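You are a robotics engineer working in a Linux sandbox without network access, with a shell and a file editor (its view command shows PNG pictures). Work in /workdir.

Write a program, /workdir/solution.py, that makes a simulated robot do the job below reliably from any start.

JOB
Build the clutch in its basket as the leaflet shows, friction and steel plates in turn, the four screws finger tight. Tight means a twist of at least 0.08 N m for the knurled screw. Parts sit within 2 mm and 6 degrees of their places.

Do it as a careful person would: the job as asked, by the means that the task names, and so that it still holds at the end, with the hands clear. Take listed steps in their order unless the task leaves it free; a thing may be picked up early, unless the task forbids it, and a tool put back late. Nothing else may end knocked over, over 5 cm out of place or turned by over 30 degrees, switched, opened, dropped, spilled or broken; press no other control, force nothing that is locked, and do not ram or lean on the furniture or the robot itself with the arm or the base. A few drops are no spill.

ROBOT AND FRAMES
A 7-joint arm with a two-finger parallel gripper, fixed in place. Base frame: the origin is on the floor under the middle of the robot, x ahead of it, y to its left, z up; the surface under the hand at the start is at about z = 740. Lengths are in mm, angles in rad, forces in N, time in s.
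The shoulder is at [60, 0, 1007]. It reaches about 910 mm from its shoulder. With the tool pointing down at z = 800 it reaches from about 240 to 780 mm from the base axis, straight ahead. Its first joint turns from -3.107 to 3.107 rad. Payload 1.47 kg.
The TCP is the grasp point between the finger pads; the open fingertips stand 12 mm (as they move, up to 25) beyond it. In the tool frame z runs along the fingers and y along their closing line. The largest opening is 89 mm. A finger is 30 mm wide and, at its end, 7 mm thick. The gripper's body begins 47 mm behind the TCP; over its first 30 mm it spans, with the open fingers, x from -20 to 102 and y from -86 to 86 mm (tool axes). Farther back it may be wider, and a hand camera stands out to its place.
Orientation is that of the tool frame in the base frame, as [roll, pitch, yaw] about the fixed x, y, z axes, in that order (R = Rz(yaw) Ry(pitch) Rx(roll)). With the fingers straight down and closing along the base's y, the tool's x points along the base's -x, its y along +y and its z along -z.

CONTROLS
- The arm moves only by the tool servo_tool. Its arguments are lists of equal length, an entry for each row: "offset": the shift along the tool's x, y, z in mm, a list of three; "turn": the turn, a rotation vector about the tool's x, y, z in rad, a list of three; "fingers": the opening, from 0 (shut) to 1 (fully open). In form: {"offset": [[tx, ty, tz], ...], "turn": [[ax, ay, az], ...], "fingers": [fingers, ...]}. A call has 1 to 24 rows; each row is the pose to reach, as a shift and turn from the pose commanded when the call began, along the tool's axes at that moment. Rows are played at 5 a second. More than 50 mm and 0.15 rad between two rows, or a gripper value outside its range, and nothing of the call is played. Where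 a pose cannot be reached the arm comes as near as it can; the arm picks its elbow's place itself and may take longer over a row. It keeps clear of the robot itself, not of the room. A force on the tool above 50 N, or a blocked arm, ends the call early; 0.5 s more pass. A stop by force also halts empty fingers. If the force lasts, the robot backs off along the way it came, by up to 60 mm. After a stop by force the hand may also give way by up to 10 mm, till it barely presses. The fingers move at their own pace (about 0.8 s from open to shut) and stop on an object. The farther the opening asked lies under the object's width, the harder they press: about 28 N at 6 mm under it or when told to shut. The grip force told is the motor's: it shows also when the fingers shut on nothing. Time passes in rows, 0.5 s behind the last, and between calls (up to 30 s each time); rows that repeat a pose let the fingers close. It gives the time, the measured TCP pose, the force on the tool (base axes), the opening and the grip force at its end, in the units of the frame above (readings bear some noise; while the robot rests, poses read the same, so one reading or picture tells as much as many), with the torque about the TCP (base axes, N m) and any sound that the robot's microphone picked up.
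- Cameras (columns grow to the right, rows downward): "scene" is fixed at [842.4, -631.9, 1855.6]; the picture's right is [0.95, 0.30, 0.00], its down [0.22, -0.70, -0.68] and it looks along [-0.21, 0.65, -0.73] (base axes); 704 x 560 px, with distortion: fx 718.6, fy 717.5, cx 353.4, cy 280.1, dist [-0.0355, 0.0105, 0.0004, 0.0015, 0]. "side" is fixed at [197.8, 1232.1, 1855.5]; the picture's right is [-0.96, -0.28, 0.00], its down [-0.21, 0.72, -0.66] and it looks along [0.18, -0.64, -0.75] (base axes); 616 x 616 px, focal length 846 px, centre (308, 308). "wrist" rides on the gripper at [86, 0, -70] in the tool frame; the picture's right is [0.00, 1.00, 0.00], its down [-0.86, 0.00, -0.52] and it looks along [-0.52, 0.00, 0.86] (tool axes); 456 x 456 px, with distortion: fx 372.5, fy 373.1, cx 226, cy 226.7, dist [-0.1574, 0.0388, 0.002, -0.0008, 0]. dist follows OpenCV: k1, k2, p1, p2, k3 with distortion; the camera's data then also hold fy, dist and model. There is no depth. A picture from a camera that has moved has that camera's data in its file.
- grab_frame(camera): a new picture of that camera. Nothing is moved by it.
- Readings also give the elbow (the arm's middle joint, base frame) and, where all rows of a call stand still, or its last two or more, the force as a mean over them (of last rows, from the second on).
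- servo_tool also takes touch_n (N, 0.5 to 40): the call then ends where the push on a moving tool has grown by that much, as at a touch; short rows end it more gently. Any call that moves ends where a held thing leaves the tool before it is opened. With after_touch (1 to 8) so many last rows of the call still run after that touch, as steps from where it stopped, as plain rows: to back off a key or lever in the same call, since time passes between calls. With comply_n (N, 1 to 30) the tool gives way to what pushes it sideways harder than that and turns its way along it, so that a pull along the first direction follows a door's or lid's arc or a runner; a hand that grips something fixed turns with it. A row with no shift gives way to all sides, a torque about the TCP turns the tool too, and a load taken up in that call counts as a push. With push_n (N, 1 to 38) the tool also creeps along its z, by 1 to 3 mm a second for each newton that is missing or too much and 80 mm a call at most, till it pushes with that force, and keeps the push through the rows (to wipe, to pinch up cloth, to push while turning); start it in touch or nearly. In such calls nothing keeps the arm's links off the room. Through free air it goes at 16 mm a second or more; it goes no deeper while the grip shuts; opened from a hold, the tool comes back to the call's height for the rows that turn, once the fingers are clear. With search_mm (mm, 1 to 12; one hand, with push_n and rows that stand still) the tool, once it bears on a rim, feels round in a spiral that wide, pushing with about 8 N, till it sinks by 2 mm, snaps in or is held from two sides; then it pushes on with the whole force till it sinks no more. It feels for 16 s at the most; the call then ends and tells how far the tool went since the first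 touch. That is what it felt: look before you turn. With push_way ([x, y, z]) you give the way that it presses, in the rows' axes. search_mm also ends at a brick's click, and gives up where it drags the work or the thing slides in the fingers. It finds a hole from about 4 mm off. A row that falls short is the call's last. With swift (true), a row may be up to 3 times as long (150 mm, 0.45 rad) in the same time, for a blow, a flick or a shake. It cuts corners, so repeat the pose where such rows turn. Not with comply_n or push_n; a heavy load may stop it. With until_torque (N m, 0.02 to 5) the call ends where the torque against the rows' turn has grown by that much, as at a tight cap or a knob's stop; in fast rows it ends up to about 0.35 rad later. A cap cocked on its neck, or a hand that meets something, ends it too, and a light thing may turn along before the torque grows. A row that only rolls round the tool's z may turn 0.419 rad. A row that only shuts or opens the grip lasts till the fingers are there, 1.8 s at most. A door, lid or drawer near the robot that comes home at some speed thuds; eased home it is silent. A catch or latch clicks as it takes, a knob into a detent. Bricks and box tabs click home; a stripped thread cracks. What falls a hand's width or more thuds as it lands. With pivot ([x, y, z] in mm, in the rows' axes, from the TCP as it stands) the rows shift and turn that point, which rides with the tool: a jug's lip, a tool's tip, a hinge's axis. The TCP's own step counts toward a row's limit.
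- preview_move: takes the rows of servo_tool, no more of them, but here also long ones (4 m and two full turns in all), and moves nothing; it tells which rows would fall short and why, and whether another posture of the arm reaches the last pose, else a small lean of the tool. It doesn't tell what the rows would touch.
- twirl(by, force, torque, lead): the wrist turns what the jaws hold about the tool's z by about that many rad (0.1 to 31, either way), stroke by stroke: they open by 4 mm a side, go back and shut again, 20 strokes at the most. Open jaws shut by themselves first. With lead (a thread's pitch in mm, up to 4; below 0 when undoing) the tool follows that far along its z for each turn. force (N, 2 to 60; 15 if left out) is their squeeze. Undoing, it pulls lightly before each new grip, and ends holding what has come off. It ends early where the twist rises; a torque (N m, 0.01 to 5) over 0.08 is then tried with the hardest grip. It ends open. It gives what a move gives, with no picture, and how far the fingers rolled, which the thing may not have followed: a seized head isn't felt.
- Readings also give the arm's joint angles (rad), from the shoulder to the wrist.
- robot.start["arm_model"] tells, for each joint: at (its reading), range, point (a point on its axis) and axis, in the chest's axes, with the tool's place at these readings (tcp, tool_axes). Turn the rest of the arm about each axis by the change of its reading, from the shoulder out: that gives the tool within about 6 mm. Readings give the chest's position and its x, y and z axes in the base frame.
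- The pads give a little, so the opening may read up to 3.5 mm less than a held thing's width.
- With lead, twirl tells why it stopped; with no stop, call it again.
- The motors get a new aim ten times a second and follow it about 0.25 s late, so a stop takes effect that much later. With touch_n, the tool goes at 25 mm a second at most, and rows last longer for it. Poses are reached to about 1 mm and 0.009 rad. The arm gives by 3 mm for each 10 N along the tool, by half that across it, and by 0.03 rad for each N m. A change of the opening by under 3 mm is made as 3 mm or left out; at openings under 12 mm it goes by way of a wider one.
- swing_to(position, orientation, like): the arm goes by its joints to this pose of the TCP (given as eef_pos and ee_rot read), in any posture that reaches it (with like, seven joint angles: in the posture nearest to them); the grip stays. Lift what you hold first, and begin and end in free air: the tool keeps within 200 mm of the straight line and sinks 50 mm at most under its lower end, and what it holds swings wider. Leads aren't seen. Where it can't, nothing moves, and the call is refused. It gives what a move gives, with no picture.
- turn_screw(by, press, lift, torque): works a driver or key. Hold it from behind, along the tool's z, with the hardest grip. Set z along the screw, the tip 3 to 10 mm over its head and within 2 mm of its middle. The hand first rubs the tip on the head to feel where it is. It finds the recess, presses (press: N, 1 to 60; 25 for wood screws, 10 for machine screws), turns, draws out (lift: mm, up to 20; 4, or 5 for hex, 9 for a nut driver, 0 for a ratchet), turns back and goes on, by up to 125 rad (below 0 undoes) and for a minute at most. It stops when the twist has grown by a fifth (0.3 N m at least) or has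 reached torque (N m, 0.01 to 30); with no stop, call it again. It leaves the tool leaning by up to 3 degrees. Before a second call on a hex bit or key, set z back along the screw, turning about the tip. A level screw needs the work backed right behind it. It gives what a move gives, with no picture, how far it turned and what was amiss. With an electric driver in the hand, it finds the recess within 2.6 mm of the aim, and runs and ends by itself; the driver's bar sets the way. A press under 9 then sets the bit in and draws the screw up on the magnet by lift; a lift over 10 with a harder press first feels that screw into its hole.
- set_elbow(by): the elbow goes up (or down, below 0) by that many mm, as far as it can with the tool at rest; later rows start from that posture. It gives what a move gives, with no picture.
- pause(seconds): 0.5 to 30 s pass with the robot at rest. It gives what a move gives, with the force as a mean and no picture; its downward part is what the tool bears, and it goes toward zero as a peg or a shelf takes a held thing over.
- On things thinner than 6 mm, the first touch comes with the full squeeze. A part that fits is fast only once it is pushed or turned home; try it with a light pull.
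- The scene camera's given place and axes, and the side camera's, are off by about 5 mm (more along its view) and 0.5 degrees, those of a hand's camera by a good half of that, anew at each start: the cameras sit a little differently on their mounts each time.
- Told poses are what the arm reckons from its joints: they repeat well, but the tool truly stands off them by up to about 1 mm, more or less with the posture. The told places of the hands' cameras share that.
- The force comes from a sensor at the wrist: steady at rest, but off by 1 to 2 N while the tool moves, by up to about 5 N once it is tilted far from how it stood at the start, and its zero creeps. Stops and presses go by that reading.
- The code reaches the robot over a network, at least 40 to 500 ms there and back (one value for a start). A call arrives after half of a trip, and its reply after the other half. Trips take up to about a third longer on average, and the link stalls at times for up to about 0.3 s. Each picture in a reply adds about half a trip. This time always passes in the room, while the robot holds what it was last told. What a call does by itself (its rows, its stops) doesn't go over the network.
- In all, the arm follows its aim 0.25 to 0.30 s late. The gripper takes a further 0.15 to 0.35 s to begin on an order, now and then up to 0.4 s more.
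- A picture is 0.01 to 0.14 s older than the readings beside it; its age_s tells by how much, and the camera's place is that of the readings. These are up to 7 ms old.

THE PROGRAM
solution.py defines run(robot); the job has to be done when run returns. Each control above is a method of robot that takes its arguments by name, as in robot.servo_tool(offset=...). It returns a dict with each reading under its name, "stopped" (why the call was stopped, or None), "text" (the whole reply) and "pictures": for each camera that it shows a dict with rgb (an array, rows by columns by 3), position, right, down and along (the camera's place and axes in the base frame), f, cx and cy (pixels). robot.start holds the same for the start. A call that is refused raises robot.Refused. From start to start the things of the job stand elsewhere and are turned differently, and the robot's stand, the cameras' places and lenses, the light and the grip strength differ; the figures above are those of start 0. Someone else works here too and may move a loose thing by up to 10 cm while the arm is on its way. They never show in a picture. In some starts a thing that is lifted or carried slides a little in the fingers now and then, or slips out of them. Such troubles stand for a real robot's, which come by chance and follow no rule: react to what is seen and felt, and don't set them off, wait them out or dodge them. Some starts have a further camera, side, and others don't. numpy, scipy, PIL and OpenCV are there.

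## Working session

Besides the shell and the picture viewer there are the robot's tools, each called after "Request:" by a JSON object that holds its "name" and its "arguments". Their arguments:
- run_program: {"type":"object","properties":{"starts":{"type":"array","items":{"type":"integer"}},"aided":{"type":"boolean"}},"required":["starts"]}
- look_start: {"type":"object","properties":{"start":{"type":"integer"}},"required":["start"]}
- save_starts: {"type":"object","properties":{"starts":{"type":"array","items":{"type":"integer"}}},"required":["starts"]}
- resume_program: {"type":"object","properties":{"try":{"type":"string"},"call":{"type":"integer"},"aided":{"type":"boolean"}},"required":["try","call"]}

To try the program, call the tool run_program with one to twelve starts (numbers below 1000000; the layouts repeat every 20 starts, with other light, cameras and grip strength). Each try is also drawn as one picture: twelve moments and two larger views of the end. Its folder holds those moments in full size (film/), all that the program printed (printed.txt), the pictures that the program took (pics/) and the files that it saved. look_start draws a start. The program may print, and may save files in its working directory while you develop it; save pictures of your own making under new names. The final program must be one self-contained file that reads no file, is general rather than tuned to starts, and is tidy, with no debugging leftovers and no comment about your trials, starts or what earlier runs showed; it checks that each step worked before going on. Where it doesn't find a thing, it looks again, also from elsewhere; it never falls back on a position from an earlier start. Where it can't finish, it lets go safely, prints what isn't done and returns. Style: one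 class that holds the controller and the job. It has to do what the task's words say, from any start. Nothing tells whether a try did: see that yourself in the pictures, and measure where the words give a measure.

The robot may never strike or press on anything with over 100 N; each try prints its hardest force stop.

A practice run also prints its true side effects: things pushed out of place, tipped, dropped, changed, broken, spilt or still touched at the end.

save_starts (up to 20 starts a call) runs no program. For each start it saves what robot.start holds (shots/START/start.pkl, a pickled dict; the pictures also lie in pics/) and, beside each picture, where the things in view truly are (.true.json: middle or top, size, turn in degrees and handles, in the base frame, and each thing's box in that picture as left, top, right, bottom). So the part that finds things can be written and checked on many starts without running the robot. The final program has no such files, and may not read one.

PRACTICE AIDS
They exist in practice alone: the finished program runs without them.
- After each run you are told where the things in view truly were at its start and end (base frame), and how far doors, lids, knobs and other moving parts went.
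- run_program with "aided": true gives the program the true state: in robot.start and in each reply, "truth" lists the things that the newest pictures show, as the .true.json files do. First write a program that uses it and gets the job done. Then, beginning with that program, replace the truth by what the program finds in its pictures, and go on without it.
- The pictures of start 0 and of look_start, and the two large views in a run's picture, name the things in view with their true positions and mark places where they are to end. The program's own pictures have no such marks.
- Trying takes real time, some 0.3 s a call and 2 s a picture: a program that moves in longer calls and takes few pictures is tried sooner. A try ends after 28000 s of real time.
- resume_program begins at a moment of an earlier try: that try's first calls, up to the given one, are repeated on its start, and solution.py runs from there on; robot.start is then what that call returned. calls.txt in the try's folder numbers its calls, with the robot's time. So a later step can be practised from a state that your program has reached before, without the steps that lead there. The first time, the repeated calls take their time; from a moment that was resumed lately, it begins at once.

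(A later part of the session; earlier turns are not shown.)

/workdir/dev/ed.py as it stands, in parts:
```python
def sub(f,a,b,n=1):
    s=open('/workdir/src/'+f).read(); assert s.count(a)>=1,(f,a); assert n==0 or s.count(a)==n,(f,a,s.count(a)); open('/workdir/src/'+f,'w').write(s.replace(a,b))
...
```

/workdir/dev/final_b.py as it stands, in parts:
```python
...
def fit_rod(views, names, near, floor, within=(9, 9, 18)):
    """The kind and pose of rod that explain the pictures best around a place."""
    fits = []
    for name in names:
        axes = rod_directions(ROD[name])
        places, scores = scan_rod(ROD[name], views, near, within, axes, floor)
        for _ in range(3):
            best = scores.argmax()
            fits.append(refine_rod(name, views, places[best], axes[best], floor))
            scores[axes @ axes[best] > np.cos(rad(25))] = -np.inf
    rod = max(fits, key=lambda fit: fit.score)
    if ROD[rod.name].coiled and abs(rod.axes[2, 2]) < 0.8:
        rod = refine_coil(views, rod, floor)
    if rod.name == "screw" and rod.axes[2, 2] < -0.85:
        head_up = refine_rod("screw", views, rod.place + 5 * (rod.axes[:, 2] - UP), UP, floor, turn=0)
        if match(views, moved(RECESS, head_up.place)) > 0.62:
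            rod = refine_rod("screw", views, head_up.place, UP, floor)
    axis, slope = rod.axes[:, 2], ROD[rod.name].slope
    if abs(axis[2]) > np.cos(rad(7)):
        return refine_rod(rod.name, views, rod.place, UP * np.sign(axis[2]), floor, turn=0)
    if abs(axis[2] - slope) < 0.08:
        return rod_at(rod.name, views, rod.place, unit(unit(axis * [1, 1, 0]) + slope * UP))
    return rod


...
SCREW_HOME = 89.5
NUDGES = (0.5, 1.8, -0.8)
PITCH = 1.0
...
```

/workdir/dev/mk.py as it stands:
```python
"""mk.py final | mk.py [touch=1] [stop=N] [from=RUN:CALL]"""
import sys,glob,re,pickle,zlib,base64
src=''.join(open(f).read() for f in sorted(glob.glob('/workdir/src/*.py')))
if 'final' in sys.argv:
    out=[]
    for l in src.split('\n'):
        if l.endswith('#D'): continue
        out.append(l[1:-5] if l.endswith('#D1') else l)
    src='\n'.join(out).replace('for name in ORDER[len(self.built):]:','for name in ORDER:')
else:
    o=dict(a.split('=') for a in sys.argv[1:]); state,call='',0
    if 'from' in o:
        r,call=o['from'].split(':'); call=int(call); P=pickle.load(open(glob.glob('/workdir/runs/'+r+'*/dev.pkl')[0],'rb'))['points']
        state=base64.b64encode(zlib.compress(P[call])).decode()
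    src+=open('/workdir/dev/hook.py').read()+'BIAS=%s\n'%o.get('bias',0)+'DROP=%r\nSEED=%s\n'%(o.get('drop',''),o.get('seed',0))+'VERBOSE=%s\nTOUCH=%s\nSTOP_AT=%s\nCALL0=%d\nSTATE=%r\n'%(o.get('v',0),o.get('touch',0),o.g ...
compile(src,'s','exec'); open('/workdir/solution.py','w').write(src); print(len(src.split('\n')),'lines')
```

```bash
cd /workdir && sed -n 420,814p src/i_job.py
```

```text
            return
        known = sum((part_solids(part) for part in self.built if part.name in ROD), [])
        inside = np.linalg.norm(chart_points(chart) - self.basket.place[:2], axis=2) < 66
        views = [blank_out(view, known) for view in views]
        for lump in spot_rods(views, chart, self.table + 62, ROD[name].colour, inside)[:3]:
            log('look inside', lump.place, lump.match)  #D
            if self.missing(name) > 0:
                self.measure(Thing(name=name, place=lump.place, failures=0))

    def locate(self, name):
        """The next part of a kind, measured from close by; one that lies in the basket comes first."""
        in_basket = lambda part: np.linalg.norm((part.place - self.basket.place)[:2]) < 62
        for _ in range(7):
            rough = min((part for part in self.loose if part.name == name), default=None,
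                        key=lambda part: (part.failures - 7 * in_basket(part), -part.match))
            if rough is None:
                self.survey()
            elif part := self.measure(rough):
                return part
            else:
                self.look_about(rough.place)
            if self.missing(name) > 0 and (rough is None or np.linalg.norm(rough.place - self.basket.place) < 170):
                self.look_inside(name)
        raise RuntimeError(f"no {name} was found")

    # ------------------------------------------------------------ handling

    def seat_for(self, name):
        """Where the next part of a kind belongs."""
        height, slack = SEATS[name][:2]
        hub = next((part for part in self.built if part.name == "hub"), self.basket)
        guide = self.basket if name == "friction plate" else hub
        axes, place = about_z(np.arctan2(guide.axes[1, 0], guide.axes[0, 0])), guide.place
        if name in PLATES:
            stack = sum(FLAT[part.name].height for part in self.built if part.name in PLATES)
            height, slack = height + stack, slack - stack
        elif name in ("pin", "bearing"):
            place = self.basket.place
        elif name in ("spring", "screw"):
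            posts = [place + 27 * axes @ heading(rad(45 + 90 * k)) for k in range(4)]
            place = max((post for post in posts if not any(
                part.name == name and np.linalg.norm((part.place - post)[:2]) < 10 for part in self.built)), key=reach)
        seat = Thing(name=name, place=np.r_[place[:2], self.table + height], axes=axes, slack=slack, cost=0, final=True)
        seat.poses = like_poses(seat)
        return seat

    def rests_for(self, part):
        """Poses on a free patch of the table in which a rod can be laid down for a new grip."""
        chart = self.terrain.chart
        offsets = (chart_points(chart) - self.basket.place[:2]) @ about_z(self.facing)[:2, :2]
        free = (self.terrain.heights[0] < self.table + 1) & self.on_bench(chart) & (offsets[..., 0] < 0)
        room = np.minimum(cv2.distanceTransform(free.astype(np.uint8), cv2.DIST_L2, 5), 60)
        spot = peaks_of(room - 0.1 * np.linalg.norm(offsets - [-150, 0], axis=2), chart, -1e3, 50, 1)[0][0]
        rests = []
        on_end = {"spring": [(90, 1.5)], "screw": [(-90, 3.5)]}.get(part.name, [])
        for rise, cost in [(0, 1.5), (-10, 1.7), (-20, 2)] + on_end:
            axis = np.cos(rad(rise)) * heading(0) + np.sin(rad(rise)) * UP
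            poses = like_poses(Thing(name=part.name, axes=rod_axes(axis)))
            if abs(rise) < 90:
                poses = np.vstack([about_z(bearing(spot) + rad(side * yaw)) @ poses
                                   for yaw in (75, 100, 125, 150) for side in (1, -1)])
            rests.append(Thing(place=np.r_[spot, self.table + underside(ROD[part.name], axis)], poses=poses,
                               slack=1.0, cost=cost, final=False))
        return rests

    def in_hand(self, view):
        held = self.held
        return Thing(name=held.name, place=view.place + view.tool @ held.place, axes=view.tool @ held.axes)

    def plan(self, part, seat=None, leeway=0.0):
        """The best move of a part to its seat, or else to a rest; the fingertips may touch leeway mm early."""
        self.map_out(without=part)
        scene = Thing(arm=self.arm, terrain=self.terrain, shunned=self.shunned, unreached=set(), leeway=leeway)
        grips = self.grips[part.name]
        plan = seat and plan_move(scene, part, grips, [seat])
        if plan or part.name not in ROD:
            return plan
        rests = self.rests_for(part)
        plans = (plan_move(scene, *way, rests) for way in [(part, grips), *awkward_ways(part, grips)])
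        return next(filter(None, plans), None)

    def pick(self, part, plan):
        """Takes a part, after a last look at it from above the grip."""
        grip, place, axes = plan.grip, plan.pick.place, plan.pick.axes
        others = self.terrain
        self.map_out()
        if not self.travel(self.above(place, axes, 50), axes):
            return False
        self.grip(grip.free)
        view = self.look()
        if part.name in FLAT or hidden_share(others, part.place, view.eye) < 0.3:
            seen = refit_level(view, part)
            log('   last look', seen.place - part.place, round(float(seen.match), 2))  #D
            if seen.match > 0.3 and np.linalg.norm(seen.place - part.place) < 3:
                place = place + seen.place - part.place
            elif part.failures < 3:
                return False
        place, axes = self.told(view, place, axes)
        short = self.lower(place, axes, 12)
        there = short < plan.pick.lift + (2.8 if grip.inside else 1.5)
        if there:
            self.grip(grip.hold)
        log('   picked', round(short, 1), self.gap, round(grip.width, 1), self.reply['wrist_force'], self.reply['grasp_force'], (self.reply['stopped'] or '')[:60])  #D
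        if not there or not grip.inside and not -3.5 < self.gap - grip.width < 1.5:
            self.grip(grip.free)
            self.rise(30)
            return False
        self.held = Thing(name=part.name, place=-grip.axes.T @ grip.place - short * axes[2], axes=grip.axes.T,
                          grip=grip, stops=[], source=Thing(place=self.place, axes=self.axes))
        self.strike(part)
        self.map_out()
        points = np.vstack(part_solids(part)) - self.basket.place
        under_gear = 70.5 - np.hypot(*points[points[:, 2] < 32, :2].T).min(initial=99)
        if under_gear > 0:
            self.move(self.place + 2 * UP + under_gear * unit((part.place - self.basket.place) * [1, 1, 0]), step=3)
        self.move(self.place + 8 * UP, step=4)
        self.rise(17)
        return True

    def check_hold(self, view):
        """Measures how the part sits in the fingers; tells whether it is still there."""
        held = self.held
        found = refit_held(view, self.in_hand(view), [-UP, -view.tool @ held.source.axes[2]])
        log('   hold', view.tool.T @ (found.place - view.place) - held.place, np.degrees(turn_between(np.eye(3), view.tool.T @ found.axes @ held.axes.T)).round(1), round(float(found.match), 2), self.gap); log_part(self, '   held', found)  #D
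        if found.match > 0.35:
            held.place, held.axes = view.tool.T @ (found.place - view.place), view.tool.T @ found.axes
        return found.match > 0.42 if held.grip.inside else self.gap > held.grip.width - 3.5

    def recover(self):
        """Looks for a part that has left the fingers, first where the arm noticed it; it will be taken next."""
        held = self.held
        last = (held.stops or [held.source.place])[0]
        log('   LOST at', last)  #D
        if held.grip.inside:
            self.put_back()
            self.loose.pop()
        self.held = None
        self.grip(held.grip.free)
        known = list(self.loose)
        self.look_about(last)
        if self.missing(held.name) > 0:
            self.look_inside(held.name)
        for part in self.loose:
            if not any(part is other for other in known):
                part.failures = -1

    def feel_in(self, place):
        """Feels round for the held part's seat; tells whether it sank in there, and not off to the side."""
        self.play(np.zeros((2, 3)), np.zeros((2, 3)), push_n=8, search_mm=3, push_way=(-self.axes[2]).tolist())
        miss = self.place - place
        log('   searched', miss, (self.reply['stopped'] or '')[:60])  #D
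        return miss[2] < 2.5 and np.linalg.norm(miss[:2]) < 5.5

    def aim(self, view, plan, nudge):
        """The pose that takes the held part to its goal; a screw is nudged along the sight, which shows least."""
        goal, put, screw = plan.goal, plan.put, self.held.name == "screw"
        place = goal.place + (-1.0 if not put.lift and (screw or not goal.final) else put.lift + 0.3) * UP
        if goal.final:
            self.register(view)
            if screw:
                place += post_offset(self.past_held(view), np.r_[place[:2], self.table + POST_HEIGHT])
                log('   post', place - goal.place, nudge)  #D
                place += nudge * unit((place - view.eye) * [1, 1, 0])
        axes = put.pose @ self.held.axes.T
        return self.told(view, place - axes @ self.held.place, axes)

    def put(self, plan):
        """Carries the held part to its goal and lets it go there; tells whether it got that far."""
        final, put, inside = plan.goal.final, plan.put, plan.grip.inside
        arrived = self.travel(self.above(put.place + put.lift * UP, put.axes, 12), put.axes)
        for nudge in NUDGES:
            view = self.look()
            if not self.check_hold(view):
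                self.recover()
                return False
            if not arrived:
                break
            place, axes = self.aim(view, plan, nudge)
            hover = self.place[2]
            short = self.lower(place, axes, 10)
            log('   put', round(short, 1), self.place - place, self.reply['wrist_force'], (self.reply['stopped'] or '')[:60])  #D
            if final and self.held.name == "screw":
                there = short < 3.1
            else:
                there = short < 2.5 or final and not inside and self.feel_in(place)
            if there or nudge == NUDGES[-1] and (inside or not final):
                self.let_go()
                return True
            self.move(np.r_[self.place[:2], hover], step=10)
        self.put_back()
        return False

    def put_back(self):
        """Sets the held part down where it was taken, or else on what lies under it."""
        source = self.held.source
        if self.travel(self.above(source.place, source.axes, 20), source.axes):
            self.lower(source.place, source.axes, 10)
        else:
            self.creep(np.r_[self.place[:2], self.table], self.axes, 6)
        self.let_go()

    def let_go(self):
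        part, grip = self.in_hand(Thing(place=self.place, tool=self.axes)), self.held.grip
        self.held, part.match, part.failures = None, 0.5, 0
        self.grip(grip.release)
        self.loose.append(part)
        self.map_out()
        self.move(self.place + 8 * UP, step=4)
        self.rise(10)

    def carry(self, part, plan):
        """Carries out a plan; a pose that fails is shunned from then on."""
        log_plan(plan)  #D
        if not self.pick(part, plan):
            self.shunned.append(plan.pick)
        elif not self.put(plan):
            self.shunned.append(plan.put)
        else:
            return True
        return False

    def make_room(self, part):
        """Moves away the nearest rod that keeps the fingers from a part."""
        distance = lambda other: np.linalg.norm((other.place - part.place)[:2])
        for rough in sorted((other for other in self.loose if other.name in ROD and other is not part), key=distance):
            if distance(rough) > 70:
                return
            other = self.measure(rough)
            plan = other and self.plan(other)
            if plan and self.carry(other, plan):
                return

    def inspect(self, seat):
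        """The part at a seat, if close pictures show it there."""
        name, (edges, colour) = seat.name, SEATS[seat.name][2:]
        views = self.study_basket(seat.place, 2)
        outline = FLAT[name].outline if name in FLAT else CROWNS[name]
        fit = fit_outline(views, outline, seat.place, seat.axes, height=0.1)
        offset, shown = fit.place - seat.place, colour_share(views, FLAT[name], fit.place) if name in FLAT else 1
        good = fit.match > edges and shown > colour and np.linalg.norm(offset[:2]) < 1.8 and -2.5 < offset[2] < 1.4
        log('   inspect' if good else '   NOT SEATED', offset, round(float(fit.match), 2), round(float(shown), 2)); log_part(self, '   seat', Thing(name=name, **vars(fit)))  #D
        return Thing(name=name, place=np.r_[fit.place[:2], seat.place[2]], axes=fit.axes) if good else None

    def settle(self, seat):
        """Nudges a plate that hangs on the hub or the basket's wall, so that its teeth drop in."""
        for side in (0.8, -0.8):
            axes = tool_axes(bearing(seat.place) + side, 0)
            place = np.r_[seat.place[:2], self.table + 73.5 + tip_length(86)]
            if self.travel(place + 45 * UP, axes):
                self.grip(86)
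                place, axes = self.told(self.register(self.look()), place, axes)
                if self.lower(place, axes, 12) > 0.5:
                    rolls = np.array([1, 2, 1, 0, -1, -2, -1, 0])[:, None] * [0, 0, 0.05]
                    self.play(np.zeros((8, 3)) + [0, 0, 0.7], rolls, touch_n=10)
                self.rise(40)

    def install(self, name):
        """Builds in the next part of a kind, by way of the table where one grip cannot do it."""
        doubts, self.shunned = 0, []
        for attempt in range(20):
            checkpoint(self, name)  #D
            part, seat = self.locate(name), self.seat_for(name)
            part.failures += 1
            if doubts > 1 or np.linalg.norm((part.place - seat.place) * ([0.3, 0.3, 0] if name in PLATES else 1)) > 3:
                doubts, leeway = 0, np.clip(0.6 * (attempt - 1), 0, 2.4)
                plan = self.plan(part, seat, leeway)
                if not plan:
                    log('   NO PLAN')  #D
                    if part.failures > 1:
                        self.make_room(part)
                    if part.failures > 3:
                        self.strike(part)
                    continue
                if not self.carry(part, plan):
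                    continue
                part = self.loose[-1]
                part.failures = -1
                if not plan.goal.final:
                    self.shunned.append(plan.put)
                    continue
            built = self.inspect(seat)
            if not built and name in PLATES:
                self.settle(seat)
                built = self.inspect(seat)
            if built:
                self.strike(part)
                self.built.append(built)
                self.map_out()
                return built
            doubts += 1
        raise RuntimeError(f"the {name} could not be built in")

    # ------------------------------------------------------------ the screws

    def reach_screw(self, screw, yaw, tips):
        """Brings the open fingers down around a screw's head, their tips that high; gives the stop reached."""
        axes = tool_axes(yaw, 0)
        place = np.r_[screw.place[:2], self.table + tips + tip_length(16)]
        if not self.travel(self.above(place, axes, 30), axes):
            return None
        self.grip(24)
        place, axes = self.told(self.register(self.look()), place, axes)
        short = self.lower(place, axes, 10)
        log('   at screw', round(short, 1))  #D
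        return Thing(place=place, axes=axes, joints=self.joints) if short < 1.5 else None

    def roll(self, angle, opening, **options):
        """Sets the fingers, then rolls the hand about its axis and follows the thread."""
        count = int(abs(angle) / 0.41) + 1
        angles = np.r_[0, 0, np.arange(1, count + 1) / count][:, None] * [0, 0, angle]
        self.opening = opening
        return self.play(angles * PITCH / (2 * np.pi), angles, **options)

    def stroke(self, start, angle):
        """Turns the screw between the fingers and takes the open hand back; tells whether it ran freely."""
        free = self.roll(angle, 11, until_torque=0.08)
        self.roll(start.joints[6] - self.joints[6], 24)
        self.move(start.place, start.axes)
        return free

    def run_down(self, screw):
        """Spins a screw most of the way in, in long strokes that pass over the pin."""
        if start := self.reach_screw(screw, bearing(screw.place) + 2.75, 97.5):
            for _ in range(5):
                if not self.stroke(start, 5.5):
                    break
            log('   ran down', _, self.place)  #D
        self.rise(20)

    def tighten(self, screw):
        """Turns a screw on in short strokes beside the pin; tells whether the twist was reached."""
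        outward = screw.place - self.basket.place
        yaw = bearing(screw.place) + wrap(np.arctan2(outward[1], outward[0]) - bearing(screw.place), np.pi)
        reached = False
        if start := self.reach_screw(screw, yaw + 0.6, 92.5):
            for _ in range(40):
                if not self.stroke(start, 1.2):
                    self.note(self.robot.twirl(by=1.0, force=30, torque=TIGHT, lead=PITCH))
                    reached = "rose to the torque" in (self.reply["stopped"] or "")
                    log('   twirl', _, reached, self.reply['text'][self.reply['text'].find('fingers rolled'):][:34].replace('\n', ' '), self.place - start.place)  #D
                    self.grip(24)
                    if reached:
                        break
                    self.move(start.place, start.axes)
        self.rise(20)
        return reached

    def fasten(self, screw):
        """Turns a screw in until it is both home and tight."""
        home = Thing(name="screw", place=np.r_[screw.place[:2], self.table + SCREW_HOME], axes=screw.axes)
        checkpoint(self, 'fasten')  #D
        self.run_down(screw)
        for _ in range(4):
            if self.tighten(screw) and self.inspect(home):
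                screw.place, self.tight = home.place, self.tight + 1
                return self.map_out()
        raise RuntimeError("a screw could not be made tight")

    # ------------------------------------------------------------ the whole

    def build(self):
        if not self.basket:  #D
         self.find_basket()  #D1
         self.feel_height()  #D1
         self.survey()  #D1
         if self.missing(*SEATS):  #D1
             self.survey()  #D1
        if self.built and self.built[-1].name == 'screw' and self.built[-1].place[2] > self.table + 92: self.fasten(self.built[-1])  #D
        for name in ORDER[len(self.built):]:
            part = self.install(name)
            if name == "screw":
                self.fasten(part)

    def withdraw(self):
        """Sets down what is still held and takes the hand clear."""
        try:
            if self.held:
                self.put_back()
            if self.terrain:
                self.rise(80)
        except self.robot.Refused as refusal:
            print(f"The hand could not be taken clear: {refusal}")

    def run(self):
        try:
            self.build()
            print("The clutch is built and its four screws are tight.")
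        except Exception as trouble:
            print(f"Not finished: {trouble}. Not built in: {', '.join(ORDER[len(self.built):]) or 'nothing'}. "
                  f"Screws not tight: {4 - self.tight}.")
        self.withdraw()


def run(robot):
    ClutchBuilder(robot).run()
```

```bash
cd /workdir && python3 - <<'E'
exec(open('dev/ed.py').read())
sub('g_rods.py',"        for _ in range(3):\n            best = scores.argmax()","        for _ in range(6):\n            best = scores.argmax()")
sub(J,"NUDGES = (0.5, 1.8, -0.8)","NUDGES = (0.3, -1.0, 1.6)")
E
python3 dev/mk.py final && python3 dev/lint.py; cp solution.py dev/final_c.py; cp -r src src_v7; diff dev/final_b.py solution.py; grep -n "#D\|log(\|open(\|DEV" solution.py; wc -l solution.py; python3 -c "import solution"
```

```text
1969 lines
unused def __init__
undefined set()
unread attrs []
829c829
<         for _ in range(3):
---
>         for _ in range(6):
1200c1200
< NUDGES = (0.5, 1.8, -0.8)
---
> NUDGES = (0.3, -1.0, 1.6)
443:    logs = np.log(blur(view.rgb.astype(np.float32), 0.9) + 6) - np.log(grey + 6).astype(np.float32)
1968 solution.py
```

Request:
{"name": "run_program", "arguments": {"starts": [92,93,94,95,96,97,98,99,102,105]}}

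```text
start 92: the program ran to its end; ended at 2159 s after 1389 calls; force stops 0; side effects: none; picture: runs/044_start92/film.png
truly, at the start (base frame, mm): thrust washer middle [432.0, 458.0, 758.0], turned -45.0 degrees; clutch hub middle [384.0, 239.0, 761.0], turned 47.0 degrees; friction plate middle [97.0, 539.0, 757.0], turned -27.0 degrees; steel plate middle [574.0, 54.0, 757.0], turned -48.0 degrees; friction plate middle [191.0, 428.0, 757.0], turned -23.0 degrees; steel plate middle [673.0, -54.0, 757.0], turned -41.0 degrees; friction plate middle [216.0, 640.0, 757.0], turned -19.0 degrees; steel plate middle [788.0, 52.0, 757.0], turned -34.0 degrees; friction plate middle [310.0, 529.0, 757.0], turned -15.0 degrees; push pin middle [848.0, 255.0, 763.0], turned 44.0 degrees; thrust bearing middle [649.0, 328.0, 769.0], turned -44.0 degrees; pressure plate middle [690.0, 159.0, 761.0], turned -43.0 degrees; clutch spring middle [273.0, 298.0, 763.0], turned -45.0 degrees; clutch spring middle [348.0, 325.0, 755.0], turned -69.0 degrees; clutch spring middle [469.0, 440.0, 756.0], turned 45.0 degrees; clutch spring middle [368.0, 370.0, 763.0], turned 82.0 degrees
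truly, at the end (base frame, mm): thrust washer middle [516.0, 361.0, 786.0], turned -115.0 degrees; clutch hub middle [516.0, 360.0, 809.0], turned 46.0 degrees; friction plate middle [516.0, 361.0, 794.0], turned -89.0 degrees; steel plate middle [516.0, 360.0, 801.0], turned 46.0 degrees; friction plate middle [516.0, 361.0, 798.0], turned -89.0 degrees; steel plate middle [516.0, 360.0, 796.0], turned 46.0 degrees; friction plate middle [516.0, 361.0, 803.0], turned -89.0 degrees; steel plate middle [516.0, 360.0, 806.0], turned 46.0 degrees; friction plate middle [516.0, 361.0, 808.0], turned -89.0 degrees; push pin middle [516.0, 361.0, 812.0], turned 28.0 degrees; thrust bearing middle [516.0, 361.0, 810.0], turned -23.0 degrees; pressure plate middle [516.0, 361.0, 812.0], turned -44.0 degrees; clutch spring middle [516.0, 334.0, 814.0], turned -10.0 degrees; clutch spring middle [543.0, 361.0, 814.0], turned -115.0 degrees; clutch spring middle [489.0, 360.0, 814.0], turned -131.0 degrees; clutch spring middle [516.0, 387.0, 814.0], turned 125.0 degrees
The clutch is built and its four screws are tight.

start 93: the program ran to its end; ended at 2667 s after 1511 calls; force stops 0; side effects: none; picture: runs/044_start93/film.png
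truly, at the start (base frame, mm): thrust washer middle [132.0, 579.0, 758.0], turned 0.0 degrees; clutch hub middle [274.0, 406.0, 761.0], turned -24.0 degrees; friction plate middle [-137.0, 397.0, 757.0], turned 18.0 degrees; steel plate middle [510.0, 423.0, 757.0], turned 4.0 degrees; friction plate middle [8.0, 386.0, 757.0], turned 22.0 degrees; steel plate middle [656.0, 432.0, 757.0], turned 11.0 degrees; friction plate middle [-125.0, 553.0, 757.0], turned 26.0 degrees; steel plate middle [646.0, 588.0, 757.0], turned 18.0 degrees; friction plate middle [21.0, 541.0, 757.0], turned 30.0 degrees; push pin middle [455.0, 309.0, 763.0], turned -32.0 degrees; thrust bearing middle [388.0, 610.0, 769.0], turned 0.0 degrees; pressure plate middle [501.0, 579.0, 761.0], turned 9.0 degrees; clutch spring middle [351.0, 524.0, 757.0], turned -165.0 degrees; clutch spring middle [169.0, 685.0, 755.0], turned -31.0 degrees; clutch spring middle [165.0, 324.0, 755.0], turned -15.0 degrees; clutch spring middle [295.0, 300.0, 755.0], turned 120.0 degrees
truly, at the end (base frame, mm): thrust washer middle [261.0, 570.0, 786.0], turned 85.0 degrees; clutch hub middle [260.0, 570.0, 809.0], turned 1.0 degrees; friction plate middle [260.0, 570.0, 794.0], turned -90.0 degrees; steel plate middle [260.0, 570.0, 796.0], turned 91.0 degrees; friction plate middle [260.0, 570.0, 798.0], turned -90.0 degrees; steel plate middle [260.0, 570.0, 801.0], turned 91.0 degrees; friction plate middle [260.0, 570.0, 808.0], turned -90.0 degrees; steel plate middle [260.0, 570.0, 806.0], turned 91.0 degrees; friction plate middle [260.0, 570.0, 803.0], turned -45.0 degrees; push pin middle [260.0, 570.0, 812.0], turned -31.0 degrees; thrust bearing middle [261.0, 570.0, 810.0], turned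 39.0 degrees; pressure plate middle [260.0, 570.0, 812.0], turned 92.0 degrees; clutch spring middle [242.0, 550.0, 814.0], turned -169.0 degrees; clutch spring middle [279.0, 590.0, 814.0], turned -55.0 degrees; clutch spring middle [240.0, 588.0, 814.0], turned 47.0 degrees; clutch spring middle [279.0, 551.0, 814.0], turned -144.0 degrees
The clutch is built and its four screws are tight.

start 94: the program ran to its end; ended at 2240 s after 1418 calls; force stops 0; side effects: none; picture: runs/044_start94/film.png
truly, at the start (base frame, mm): thrust washer middle [538.0, 351.0, 758.0], turned -45.0 degrees; clutch hub middle [498.0, 130.0, 761.0], turned -35.0 degrees; friction plate middle [192.0, 426.0, 757.0], turned -23.0 degrees; steel plate middle [699.0, -22.0, 757.0], turned -45.0 degrees; friction plate middle [294.0, 321.0, 757.0], turned -19.0 degrees; steel plate middle [802.0, -125.0, 757.0], turned -38.0 degrees; friction plate middle [304.0, 534.0, 757.0], turned -15.0 degrees; steel plate middle [912.0, -14.0, 757.0], turned -31.0 degrees; friction plate middle [406.0, 429.0, 757.0], turned -11.0 degrees; push pin middle [757.0, 277.0, 763.0], turned -37.0 degrees; thrust bearing middle [733.0, 171.0, 769.0], turned -47.0 degrees; pressure plate middle [808.0, 88.0, 761.0], turned -40.0 degrees; clutch spring middle [385.0, 113.0, 755.0], turned 153.0 degrees; clutch spring middle [423.0, 182.0, 749.0], turned -135.0 degrees; clutch spring middle [491.0, 233.0, 748.0], turned -132.0 degrees; clutch spring middle [544.0, 296.0, 755.0], turned 68.0 degrees
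truly, at the end (base frame, mm): thrust washer middle [623.0, 254.0, 786.0], turned 12.0 degrees; clutch hub middle [622.0, 255.0, 809.0], turned -43.0 degrees; friction plate middle [622.0, 255.0, 794.0], turned -90.0 degrees; steel plate middle [622.0, 255.0, 801.0], turned 46.0 degrees; friction plate middle [622.0, 255.0, 798.0], turned -90.0 degrees; steel plate middle [622.0, 255.0, 796.0], turned 46.0 degrees; friction plate middle [622.0, 255.0, 803.0], turned -90.0 degrees; steel plate middle [622.0, 255.0, 806.0], turned 46.0 degrees; friction plate middle [622.0, 255.0, 808.0], turned -90.0 degrees; push pin middle [622.0, 255.0, 812.0], turned -43.0 degrees; thrust bearing middle [623.0, 255.0, 810.0], turned -10.0 degrees; pressure plate middle [622.0, 255.0, 812.0], turned -43.0 degrees; clutch spring middle [595.0, 254.0, 814.0], turned 140.0 degrees; clutch spring middle [649.0, 256.0, 814.0], turned 110.0 degrees; clutch spring middle [621.0, 281.0, 814.0], turned -99.0 degrees; clutch spring middle [622.0, 228.0, 814.0], turned -168.0 degrees
The clutch is built and its four screws are tight.

start 95: the program ran to its end; ended at 2320 s after 1429 calls; force stops 0; side effects: none; picture: runs/044_start95/film.png
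truly, at the start (base frame, mm): thrust washer middle [432.0, 387.0, 758.0], turned -45.0 degrees; clutch hub middle [404.0, 157.0, 761.0], turned -40.0 degrees; friction plate middle [131.0, 443.0, 757.0], turned -23.0 degrees; steel plate middle [597.0, -4.0, 757.0], turned -44.0 degrees; friction plate middle [234.0, 340.0, 757.0], turned -19.0 degrees; steel plate middle [702.0, -106.0, 757.0], turned -37.0 degrees; friction plate middle [241.0, 554.0, 757.0], turned -15.0 degrees; steel plate middle [811.0, 6.0, 757.0], turned -30.0 degrees; friction plate middle [344.0, 450.0, 757.0], turned -11.0 degrees; push pin middle [539.0, 436.0, 763.0], turned 131.0 degrees; thrust bearing middle [651.0, 201.0, 769.0], turned -48.0 degrees; pressure plate middle [706.0, 107.0, 761.0], turned -39.0 degrees; clutch spring middle [337.0, 228.0, 755.0], turned -128.0 degrees; clutch spring middle [398.0, 251.0, 749.0], turned -81.0 degrees; clutch spring middle [535.0, 170.0, 748.0], turned 44.0 degrees; clutch spring middle [93.0, 324.0, 755.0], turned 94.0 degrees
truly, at the end (base frame, mm): thrust washer middle [516.0, 290.0, 786.0], turned -146.0 degrees; clutch hub middle [516.0, 290.0, 809.0], turned -44.0 degrees; friction plate middle [516.0, 290.0, 794.0], turned -135.0 degrees; steel plate middle [516.0, 290.0, 801.0], turned 46.0 degrees; friction plate middle [516.0, 290.0, 798.0], turned -90.0 degrees; steel plate middle [516.0, 290.0, 796.0], turned 46.0 degrees; friction plate middle [516.0, 290.0, 803.0], turned -90.0 degrees; steel plate middle [516.0, 290.0, 806.0], turned 46.0 degrees; friction plate middle [516.0, 290.0, 808.0], turned -90.0 degrees; push pin middle [516.0, 290.0, 812.0], turned 145.0 degrees; thrust bearing middle [516.0, 290.0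, 810.0], turned 36.0 degrees; pressure plate middle [516.0, 290.0, 812.0], turned -43.0 degrees; clutch spring middle [517.0, 264.0, 814.0], turned -79.0 degrees; clutch spring middle [543.0, 291.0, 814.0], turned -167.0 degrees; clutch spring middle [515.0, 317.0, 814.0], turned 59.0 degrees; clutch spring middle [489.0, 289.0, 814.0], turned 9.0 degrees
The clutch is built and its four screws are tight.

start 96: the program ran to its end; ended at 2213 s after 1390 calls; force stops 0; side effects: none; picture: runs/044_start96/film.png
truly, at the start (base frame, mm): thrust washer middle [467.0, 422.0, 758.0], turned -45.0 degrees; clutch hub middle [450.0, 194.0, 761.0], turned -118.0 degrees; friction plate middle [143.0, 489.0, 757.0], turned -22.0 degrees; steel plate middle [607.0, 46.0, 757.0], turned -48.0 degrees; friction plate middle [247.0, 387.0, 757.0], turned -18.0 degrees; steel plate middle [704.0, -63.0, 757.0], turned -41.0 degrees; friction plate middle [252.0, 601.0, 757.0], turned -14.0 degrees; steel plate middle [820.0, 41.0, 757.0], turned -34.0 degrees; friction plate middle [356.0, 498.0, 757.0], turned -10.0 degrees; push pin middle [781.0, 269.0, 763.0], turned 154.0 degrees; thrust bearing middle [670.0, 263.0, 769.0], turned -45.0 degrees; pressure plate middle [723.0, 150.0, 761.0], turned -43.0 degrees; clutch spring middle [348.0, 244.0, 755.0], turned 141.0 degrees; clutch spring middle [577.0, 224.0, 757.0], turned -128.0 degrees; clutch spring middle [671.0, 399.0, 755.0], turned -45.0 degrees; clutch spring middle [692.0, 315.0, 755.0], turned -165.0 degrees
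truly, at the end (base frame, mm): thrust washer middle [552.0, 325.0, 786.0], turned 27.0 degrees; clutch hub middle [551.0, 325.0, 809.0], turned -134.0 degrees; friction plate middle [552.0, 325.0, 794.0], turned -89.0 degrees; steel plate middle [551.0, 325.0, 801.0], turned 46.0 degrees; friction plate middle [552.0, 325.0, 798.0], turned -89.0 degrees; steel plate middle [552.0, 325.0, 796.0], turned 46.0 degrees; friction plate middle [552.0, 325.0, 808.0], turned -89.0 degrees; steel plate middle [551.0, 325.0, 806.0], turned 46.0 degrees; friction plate middle [552.0, 325.0, 803.0], turned -89.0 degrees; push pin middle [551.0, 326.0, 812.0], turned -133.0 degrees; thrust bearing middle [551.0, 326.0, 810.0], turned -13.0 degrees; pressure plate middle [552.0, 326.0, 812.0], turned -44.0 degrees; clutch spring middle [551.0, 353.0, 814.0], turned -170.0 degrees; clutch spring middle [525.0, 325.0, 814.0], turned -126.0 degrees; clutch spring middle [552.0, 299.0, 814.0], turned 12.0 degrees; clutch spring middle [579.0, 326.0, 814.0], turned 170.0 degrees
The clutch is built and its four screws are tight.

start 97: the program ran to its end; ended at 2727 s after 1773 calls; force stops 0; side effects: none; picture: runs/044_start97/film.png
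truly, at the start (base frame, mm): thrust washer middle [467.0, 422.0, 758.0], turned -45.0 degrees; clutch hub middle [453.0, 197.0, 761.0], turned -151.0 degrees; friction plate middle [149.0, 500.0, 757.0], turned -26.0 degrees; steel plate middle [606.0, 14.0, 757.0], turned -39.0 degrees; friction plate middle [246.0, 391.0, 757.0], turned -22.0 degrees; steel plate middle [720.0, -77.0, 757.0], turned -32.0 degrees; friction plate middle [266.0, 603.0, 757.0], turned -18.0 degrees; steel plate middle [818.0, 44.0, 757.0], turned -25.0 degrees; friction plate middle [363.0, 494.0, 757.0], turned -14.0 degrees; push pin middle [686.0, 389.0, 763.0], turned 124.0 degrees; thrust bearing middle [670.0, 263.0, 769.0], turned -45.0 degrees; pressure plate middle [704.0, 136.0, 761.0], turned -34.0 degrees; clutch spring middle [308.0, 263.0, 763.0], turned -45.0 degrees; clutch spring middle [453.0, 357.0, 753.0], turned 103.0 degrees; clutch spring middle [630.0, 428.0, 755.0], turned 22.0 degrees; clutch spring middle [359.0, 242.0, 755.0], turned 147.0 degrees
truly, at the end (base frame, mm): thrust washer middle [551.0, 325.0, 786.0], turned 21.0 degrees; clutch hub middle [552.0, 326.0, 809.0], turned -134.0 degrees; friction plate middle [552.0, 325.0, 794.0], turned -135.0 degrees; steel plate middle [551.0, 325.0, 801.0], turned 45.0 degrees; friction plate middle [552.0, 325.0, 798.0], turned -135.0 degrees; steel plate middle [551.0, 325.0, 796.0], turned 45.0 degrees; friction plate middle [552.0, 325.0, 808.0], turned -90.0 degrees; steel plate middle [551.0, 325.0, 806.0], turned 45.0 degrees; friction plate middle [552.0, 325.0, 803.0], turned -90.0 degrees; push pin middle [551.0, 325.0, 812.0], turned -10.0 degrees; thrust bearing middle [552.0, 325.0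, 810.0], turned -40.0 degrees; pressure plate middle [551.0, 326.0, 812.0], turned -44.0 degrees; clutch spring middle [552.0, 299.0, 814.0], turned -11.0 degrees; clutch spring middle [524.0, 325.0, 814.0], turned 6.0 degrees; clutch spring middle [578.0, 326.0, 814.0], turned -10.0 degrees; clutch spring middle [551.0, 352.0, 814.0], turned -167.0 degrees
The clutch is built and its four screws are tight.

start 98: the program ran to its end; ended at 2923 s after 1645 calls; force stops 0; side effects: none; picture: runs/044_start98/film.png
truly, at the start (base frame, mm): thrust washer middle [432.0, 387.0, 758.0], turned -45.0 degrees; clutch hub middle [385.0, 168.0, 761.0], turned -44.0 degrees; friction plate middle [111.0, 434.0, 757.0], turned -18.0 degrees; steel plate middle [584.0, 11.0, 757.0], turned -44.0 degrees; friction plate middle [223.0, 340.0, 757.0], turned -14.0 degrees; steel plate middle [689.0, -90.0, 757.0], turned -37.0 degrees; friction plate middle [212.0, 554.0, 757.0], turned -10.0 degrees; steel plate middle [798.0, 22.0, 757.0], turned -30.0 degrees; friction plate middle [323.0, 460.0, 757.0], turned -6.0 degrees; push pin middle [695.0, 328.0, 763.0], turned -110.0 degrees; thrust bearing middle [623.0, 204.0, 769.0], turned -45.0 degrees; pressure plate middle [693.0, 123.0, 761.0], turned -39.0 degrees; clutch spring middle [273.0, 228.0, 763.0], turned -45.0 degrees; clutch spring middle [468.0, 370.0, 756.0], turned -112.0 degrees; clutch spring middle [337.0, 230.0, 748.0], turned 44.0 degrees; clutch spring middle [607.0, 392.0, 755.0], turned -89.0 degrees
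truly, at the end (base frame, mm): thrust washer middle [517.0, 290.0, 786.0], turned -152.0 degrees; clutch hub middle [516.0, 290.0, 809.0], turned -45.0 degrees; friction plate middle [516.0, 290.0, 798.0], turned -135.0 degrees; steel plate middle [516.0, 290.0, 801.0], turned 46.0 degrees; friction plate middle [516.0, 290.0, 794.0], turned -90.0 degrees; steel plate middle [516.0, 290.0, 796.0], turned 46.0 degrees; friction plate middle [516.0, 290.0, 803.0], turned -90.0 degrees; steel plate middle [516.0, 290.0, 806.0], turned 46.0 degrees; friction plate middle [516.0, 290.0, 808.0], turned -90.0 degrees; push pin middle [516.0, 290.0, 812.0], turned 132.0 degrees; thrust bearing middle [515.0, 290.0, 810.0], turned -12.0 degrees; pressure plate middle [516.0, 290.0, 812.0], turned -134.0 degrees; clutch spring middle [517.0, 263.0, 814.0], turned 0.0 degrees; clutch spring middle [489.0, 289.0, 814.0], turned 73.0 degrees; clutch spring middle [543.0, 291.0, 814.0], turned 148.0 degrees; clutch spring middle [515.0, 316.0, 814.0], turned -29.0 degrees
The clutch is built and its four screws are tight.

start 99: the program ran to its end; ended at 3110 s after 1537 calls; force stops 0; side effects: none; picture: runs/044_start99/film.png
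truly, at the start (base frame, mm): thrust washer middle [467.0, 422.0, 758.0], turned -45.0 degrees; clutch hub middle [422.0, 223.0, 761.0], turned 132.0 degrees; friction plate middle [135.0, 527.0, 757.0], turned -33.0 degrees; steel plate middle [669.0, 93.0, 757.0], turned -55.0 degrees; friction plate middle [219.0, 407.0, 757.0], turned -29.0 degrees; steel plate middle [753.0, -26.0, 757.0], turned -48.0 degrees; friction plate middle [263.0, 616.0, 757.0], turned -25.0 degrees; steel plate middle [881.0, 64.0, 757.0], turned -41.0 degrees; friction plate middle [346.0, 497.0, 757.0], turned -21.0 degrees; push pin middle [495.0, 171.0, 763.0], turned 115.0 degrees; thrust bearing middle [674.0, 253.0, 769.0], turned -46.0 degrees; pressure plate middle [797.0, 183.0, 761.0], turned -50.0 degrees; clutch spring middle [471.0, 134.0, 755.0], turned -72.0 degrees; clutch spring middle [574.0, 499.0, 755.0], turned 52.0 degrees; clutch spring middle [487.0, 396.0, 757.0], turned -147.0 degrees; clutch spring middle [737.0, 353.0, 755.0], turned 109.0 degrees
truly, at the end (base frame, mm): thrust washer middle [552.0, 326.0, 786.0], turned 30.0 degrees; clutch hub middle [551.0, 325.0, 809.0], turned 136.0 degrees; friction plate middle [552.0, 325.0, 798.0], turned -134.0 degrees; steel plate middle [551.0, 325.0, 801.0], turned 46.0 degrees; friction plate middle [552.0, 325.0, 794.0], turned -89.0 degrees; steel plate middle [552.0, 325.0, 796.0], turned 46.0 degrees; friction plate middle [552.0, 325.0, 808.0], turned -89.0 degrees; steel plate middle [551.0, 325.0, 806.0], turned 46.0 degrees; friction plate middle [552.0, 325.0, 803.0], turned -89.0 degrees; push pin middle [552.0, 325.0, 812.0], turned 102.0 degrees; thrust bearing middle [551.0, 325.0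, 810.0], turned -16.0 degrees; pressure plate middle [552.0, 325.0, 812.0], turned -44.0 degrees; clutch spring middle [551.0, 352.0, 814.0], turned 5.0 degrees; clutch spring middle [525.0, 325.0, 814.0], turned -34.0 degrees; clutch spring middle [552.0, 299.0, 814.0], turned -42.0 degrees; clutch spring middle [578.0, 326.0, 814.0], turned 106.0 degrees
The clutch is built and its four screws are tight.

start 102: the program ran to its end; ended at 2445 s after 1569 calls; force stops 0; side effects: none; picture: runs/044_start102/film.png
truly, at the start (base frame, mm): thrust washer middle [397.0, 422.0, 758.0], turned -45.0 degrees; clutch hub middle [366.0, 215.0, 761.0], turned -33.0 degrees; friction plate middle [73.0, 480.0, 757.0], turned -19.0 degrees; steel plate middle [533.0, 6.0, 757.0], turned -46.0 degrees; friction plate middle [182.0, 383.0, 757.0], turned -15.0 degrees; steel plate middle [635.0, -99.0, 757.0], turned -39.0 degrees; friction plate middle [176.0, 597.0, 757.0], turned -11.0 degrees; steel plate middle [746.0, 10.0, 757.0], turned -32.0 degrees; friction plate middle [285.0, 500.0, 757.0], turned -7.0 degrees; push pin middle [629.0, 322.0, 763.0], turned -41.0 degrees; thrust bearing middle [611.0, 248.0, 769.0], turned -41.0 degrees; pressure plate middle [644.0, 115.0, 761.0], turned -41.0 degrees; clutch spring middle [216.0, 211.0, 755.0], turned -159.0 degrees; clutch spring middle [332.0, 279.0, 748.0], turned 41.0 degrees; clutch spring middle [554.0, 349.0, 765.0], turned -117.0 degrees; clutch spring middle [281.0, 280.0, 763.0], turned -74.0 degrees
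truly, at the end (base frame, mm): thrust washer middle [481.0, 325.0, 786.0], turned -131.0 degrees; clutch hub middle [481.0, 326.0, 809.0], turned -45.0 degrees; friction plate middle [481.0, 325.0, 794.0], turned -135.0 degrees; steel plate middle [481.0, 326.0, 796.0], turned 45.0 degrees; friction plate middle [481.0, 326.0, 798.0], turned -135.0 degrees; steel plate middle [481.0, 326.0, 801.0], turned 45.0 degrees; friction plate middle [481.0, 326.0, 808.0], turned -90.0 degrees; steel plate middle [481.0, 326.0, 806.0], turned 45.0 degrees; friction plate middle [481.0, 325.0, 803.0], turned -90.0 degrees; push pin middle [481.0, 325.0, 812.0], turned -65.0 degrees; thrust bearing middle [480.0, 325.0, 810.0], turned -37.0 degrees; pressure plate middle [481.0, 325.0, 812.0], turned -45.0 degrees; clutch spring middle [481.0, 299.0, 814.0], turned -120.0 degrees; clutch spring middle [508.0, 325.0, 814.0], turned -57.0 degrees; clutch spring middle [454.0, 325.0, 814.0], turned 6.0 degrees; clutch spring middle [481.0, 352.0, 814.0], turned -35.0 degrees
The clutch is built and its four screws are tight.

start 105: the program ran to its end; ended at 2438 s after 1554 calls; force stops 0; side effects: none; picture: runs/044_start105/film.png
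truly, at the start (base frame, mm): thrust washer middle [544.0, 366.0, 758.0], turned -46.0 degrees; clutch hub middle [478.0, 92.0, 761.0], turned -16.0 degrees; friction plate middle [213.0, 426.0, 757.0], turned -21.0 degrees; steel plate middle [672.0, -28.0, 757.0], turned -45.0 degrees; friction plate middle [318.0, 325.0, 757.0], turned -17.0 degrees; steel plate middle [776.0, -131.0, 757.0], turned -38.0 degrees; friction plate middle [321.0, 538.0, 757.0], turned -13.0 degrees; steel plate middle [886.0, -21.0, 757.0], turned -31.0 degrees; friction plate middle [426.0, 437.0, 757.0], turned -9.0 degrees; push pin middle [673.0, 379.0, 763.0], turned -45.0 degrees; thrust bearing middle [741.0, 192.0, 769.0], turned -45.0 degrees; pressure plate middle [783.0, 83.0, 761.0], turned -40.0 degrees; clutch spring middle [561.0, 164.0, 755.0], turned -72.0 degrees; clutch spring middle [419.0, 182.0, 748.0], turned -135.0 degrees; clutch spring middle [450.0, 213.0, 749.0], turned -129.0 degrees; clutch spring middle [703.0, 322.0, 748.0], turned 136.0 degrees
truly, at the end (base frame, mm): thrust washer middle [622.0, 255.0, 786.0], turned 22.0 degrees; clutch hub middle [622.0, 255.0, 809.0], turned -44.0 degrees; friction plate middle [622.0, 255.0, 798.0], turned -134.0 degrees; steel plate middle [622.0, 255.0, 806.0], turned 46.0 degrees; friction plate middle [622.0, 255.0, 794.0], turned -89.0 degrees; steel plate middle [622.0, 254.0, 796.0], turned 46.0 degrees; friction plate middle [622.0, 255.0, 808.0], turned -89.0 degrees; steel plate middle [622.0, 254.0, 801.0], turned 46.0 degrees; friction plate middle [622.0, 255.0, 803.0], turned -89.0 degrees; push pin middle [622.0, 254.0, 812.0], turned -180.0 degrees; thrust bearing middle [622.0, 254.0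, 810.0], turned 1.0 degrees; pressure plate middle [622.0, 254.0, 812.0], turned -44.0 degrees; clutch spring middle [622.0, 228.0, 814.0], turned 8.0 degrees; clutch spring middle [622.0, 282.0, 814.0], turned -124.0 degrees; clutch spring middle [595.0, 254.0, 814.0], turned -130.0 degrees; clutch spring middle [649.0, 255.0, 814.0], turned 56.0 degrees
The clutch is built and its four screws are tight.
```

```bash
cd /workdir && python3 dev/ends.py 044_ && cp v/o.png v/ends44.png; python3 dev/relook.py 044_; ls runs/044_start92; cat dev/relook.py; cat dev/ends.py; head -c 1500 runs/044_start92/calls.txt
```

```text
start102 245 pics | survey x10 pic 40 at [447. 290.] | about x4 pic 988 at [386. 231.]
start105 236 pics | survey x10 pic 38 at [582. 219.] | about x4 pic 879 at [461. 179.] | about x4 pic 956 at [777. 222.]
start92 204 pics | survey x10 pic 38 at [481. 324.]
start93 239 pics | survey x9 pic 40 at [296. 527.] | survey x16 pic 206 at [247. 501.] | about x4 pic 1443 at [550. 317.]
start94 204 pics | survey x10 pic 40 at [579. 219.]
start95 209 pics | survey x10 pic 41 at [482. 254.]
start96 204 pics | survey x10 pic 40 at [518. 290.]
start97 297 pics | survey x10 pic 40 at [518. 291.] | survey x18 pic 247 at [497. 283.] | about x4 pic 1124 at [456. 230.] | about x3 pic 1672 at [358. 212.]
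start98 265 pics | survey x10 pic 42 at [480. 254.] | survey x18 pic 241 at [465. 247.] | about x4 pic 840 at [574. 273.]
start99 230 pics | survey x10 pic 43 at [516. 290.] | about x4 pic 907 at [582. 508.]
calls.txt
film
film.png
pics
printed.txt
solution.py
"""second looks in final builds, from the cameras' places"""
import sys,glob,json,numpy as np,itertools
for d in sorted(glob.glob('/workdir/runs/'+sys.argv[1]+'*')):
    fs=sorted([f for f in glob.glob(d+'/pics/*_wrist.json')],key=lambda f:int(f.split('/')[-1].split('_')[0]))
    T={int(l.split()[0]):l.split()[1] for l in open(d+'/calls.txt') if l[0].isdigit()}
    ev=[]
    for f in fs:
        j=json.load(open(f)); p=np.array(j['position']); a=np.array(j['along']); n=int(f.split('/')[-1].split('_')[0])
        k='about' if a[2]<-0.9995 and abs(p[2]-1070)<4 else 'survey' if a[2]<-0.9995 and abs(p[2]-1100)<4 else None
        ev.append((k,n,p))
    out=[]
    for k,g in itertools.groupby(ev,key=lambda e:e[0]):
        g=list(g)
        if k: out.append('%s x%d pic %d at %s'%(k,len(g),g[0][1],np.mean([e[2] for e in g],0)[:2].round()))
    print(d.split('_')[-1],len(fs),'pics |',' | '.join(out))
"""last wrist picture of each run with a prefix"""
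import sys,glob,cv2,numpy as np
out=[]
for d in sorted(glob.glob('/workdir/runs/'+sys.argv[1]+'*')):
    f=sorted(glob.glob(d+'/pics/*_wrist.png'),key=lambda f:int(f.split('/')[-1].split('_')[0]))[-1]
    im=cv2.resize(cv2.imread(f)[40:380,58:398],(300,300),interpolation=cv2.INTER_AREA); cv2.putText(im,d.split('_')[-1],(3,14),0,.5,(255,255,255),1,cv2.LINE_AA); out.append(im)
while len(out)%5: out.append(out[0]*0)
cv2.imwrite('/workdir/v/o.png',np.vstack([np.hstack(out[i:i+5]) for i in range(0,len(out),5)]))
1 4.0 s swing_to
2 5.1 s pause
3 5.1 s grab_frame
4 7.3 s swing_to
5 8.3 s pause
6 8.4 s grab_frame
7 11.2 s swing_to
8 12.3 s pause
9 12.4 s grab_frame
10 15.2 s swing_to
11 16.3 s pause
12 16.3 s grab_frame
13 19.2 s swing_to
14 20.2 s pause
15 20.3 s grab_frame
16 23.8 s swing_to
17 25.7 s servo_tool
18 26.8 s pause
19 26.9 s grab_frame
20 27.9 s servo_tool
21 30.4 s servo_tool
22 31.4 s servo_tool
23 33.4 s servo_tool
24 34.6 s servo_tool
25 35.8 s servo_tool
26 36.8 s servo_tool
27 38.0 s servo_tool
28 40.0 s servo_tool
29 42.9 s swing_to
30 43.9 s pause
31 44.0 s grab_frame
32 46.3 s swing_to
33 47.4 s pause
34 47.4 s grab_frame
35 49.3 s swing_to
36 50.4 s pause
37 50.4 s grab_frame
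38 52.0 s swing_to
39 53.1 s pause
40 53.2 s grab_frame
41 54.6 s swing_to
42 55.6 s pause
43 55.7 s grab_frame
44 58.1 s swing_to
45 59.1 s pause
46 59.2 s grab_frame
47 61.5 s swing_to
48 62.5 s pause
49 62.6 s grab_frame
50 64.0 s swing_to
51 65.0 s pause
52 65.1 s grab_frame
53 66.7 s swing_to
54 67.7 s pause
55 67.8 s grab_frame
56 69.1 s swing_to
57 70.2 s pause
58 70.2 s grab_frame
59 87.6 s swing_to
60 88.7 s pause
61 88.7 s grab_frame
62 92.8 s swing_to
63 93.9 s pause
64 94.0 s grab_frame
65 97.7 s swing_to
66 98.8 s pause
67 98.8 s grab_frame
68 106.7 s swing_to
69 107.7 s pause
70 107.8 s grab_frame
71 113.6 s swing_to
72 114.6 s swing_to
73 115.6 s pause
74 115.7 s grab_frame
75 117.2 s swing_to
76 118.2 s pause
77 118.3 s grab_frame
78 125.5 s swing_to
79 126.5 s swing_to
80 1
```

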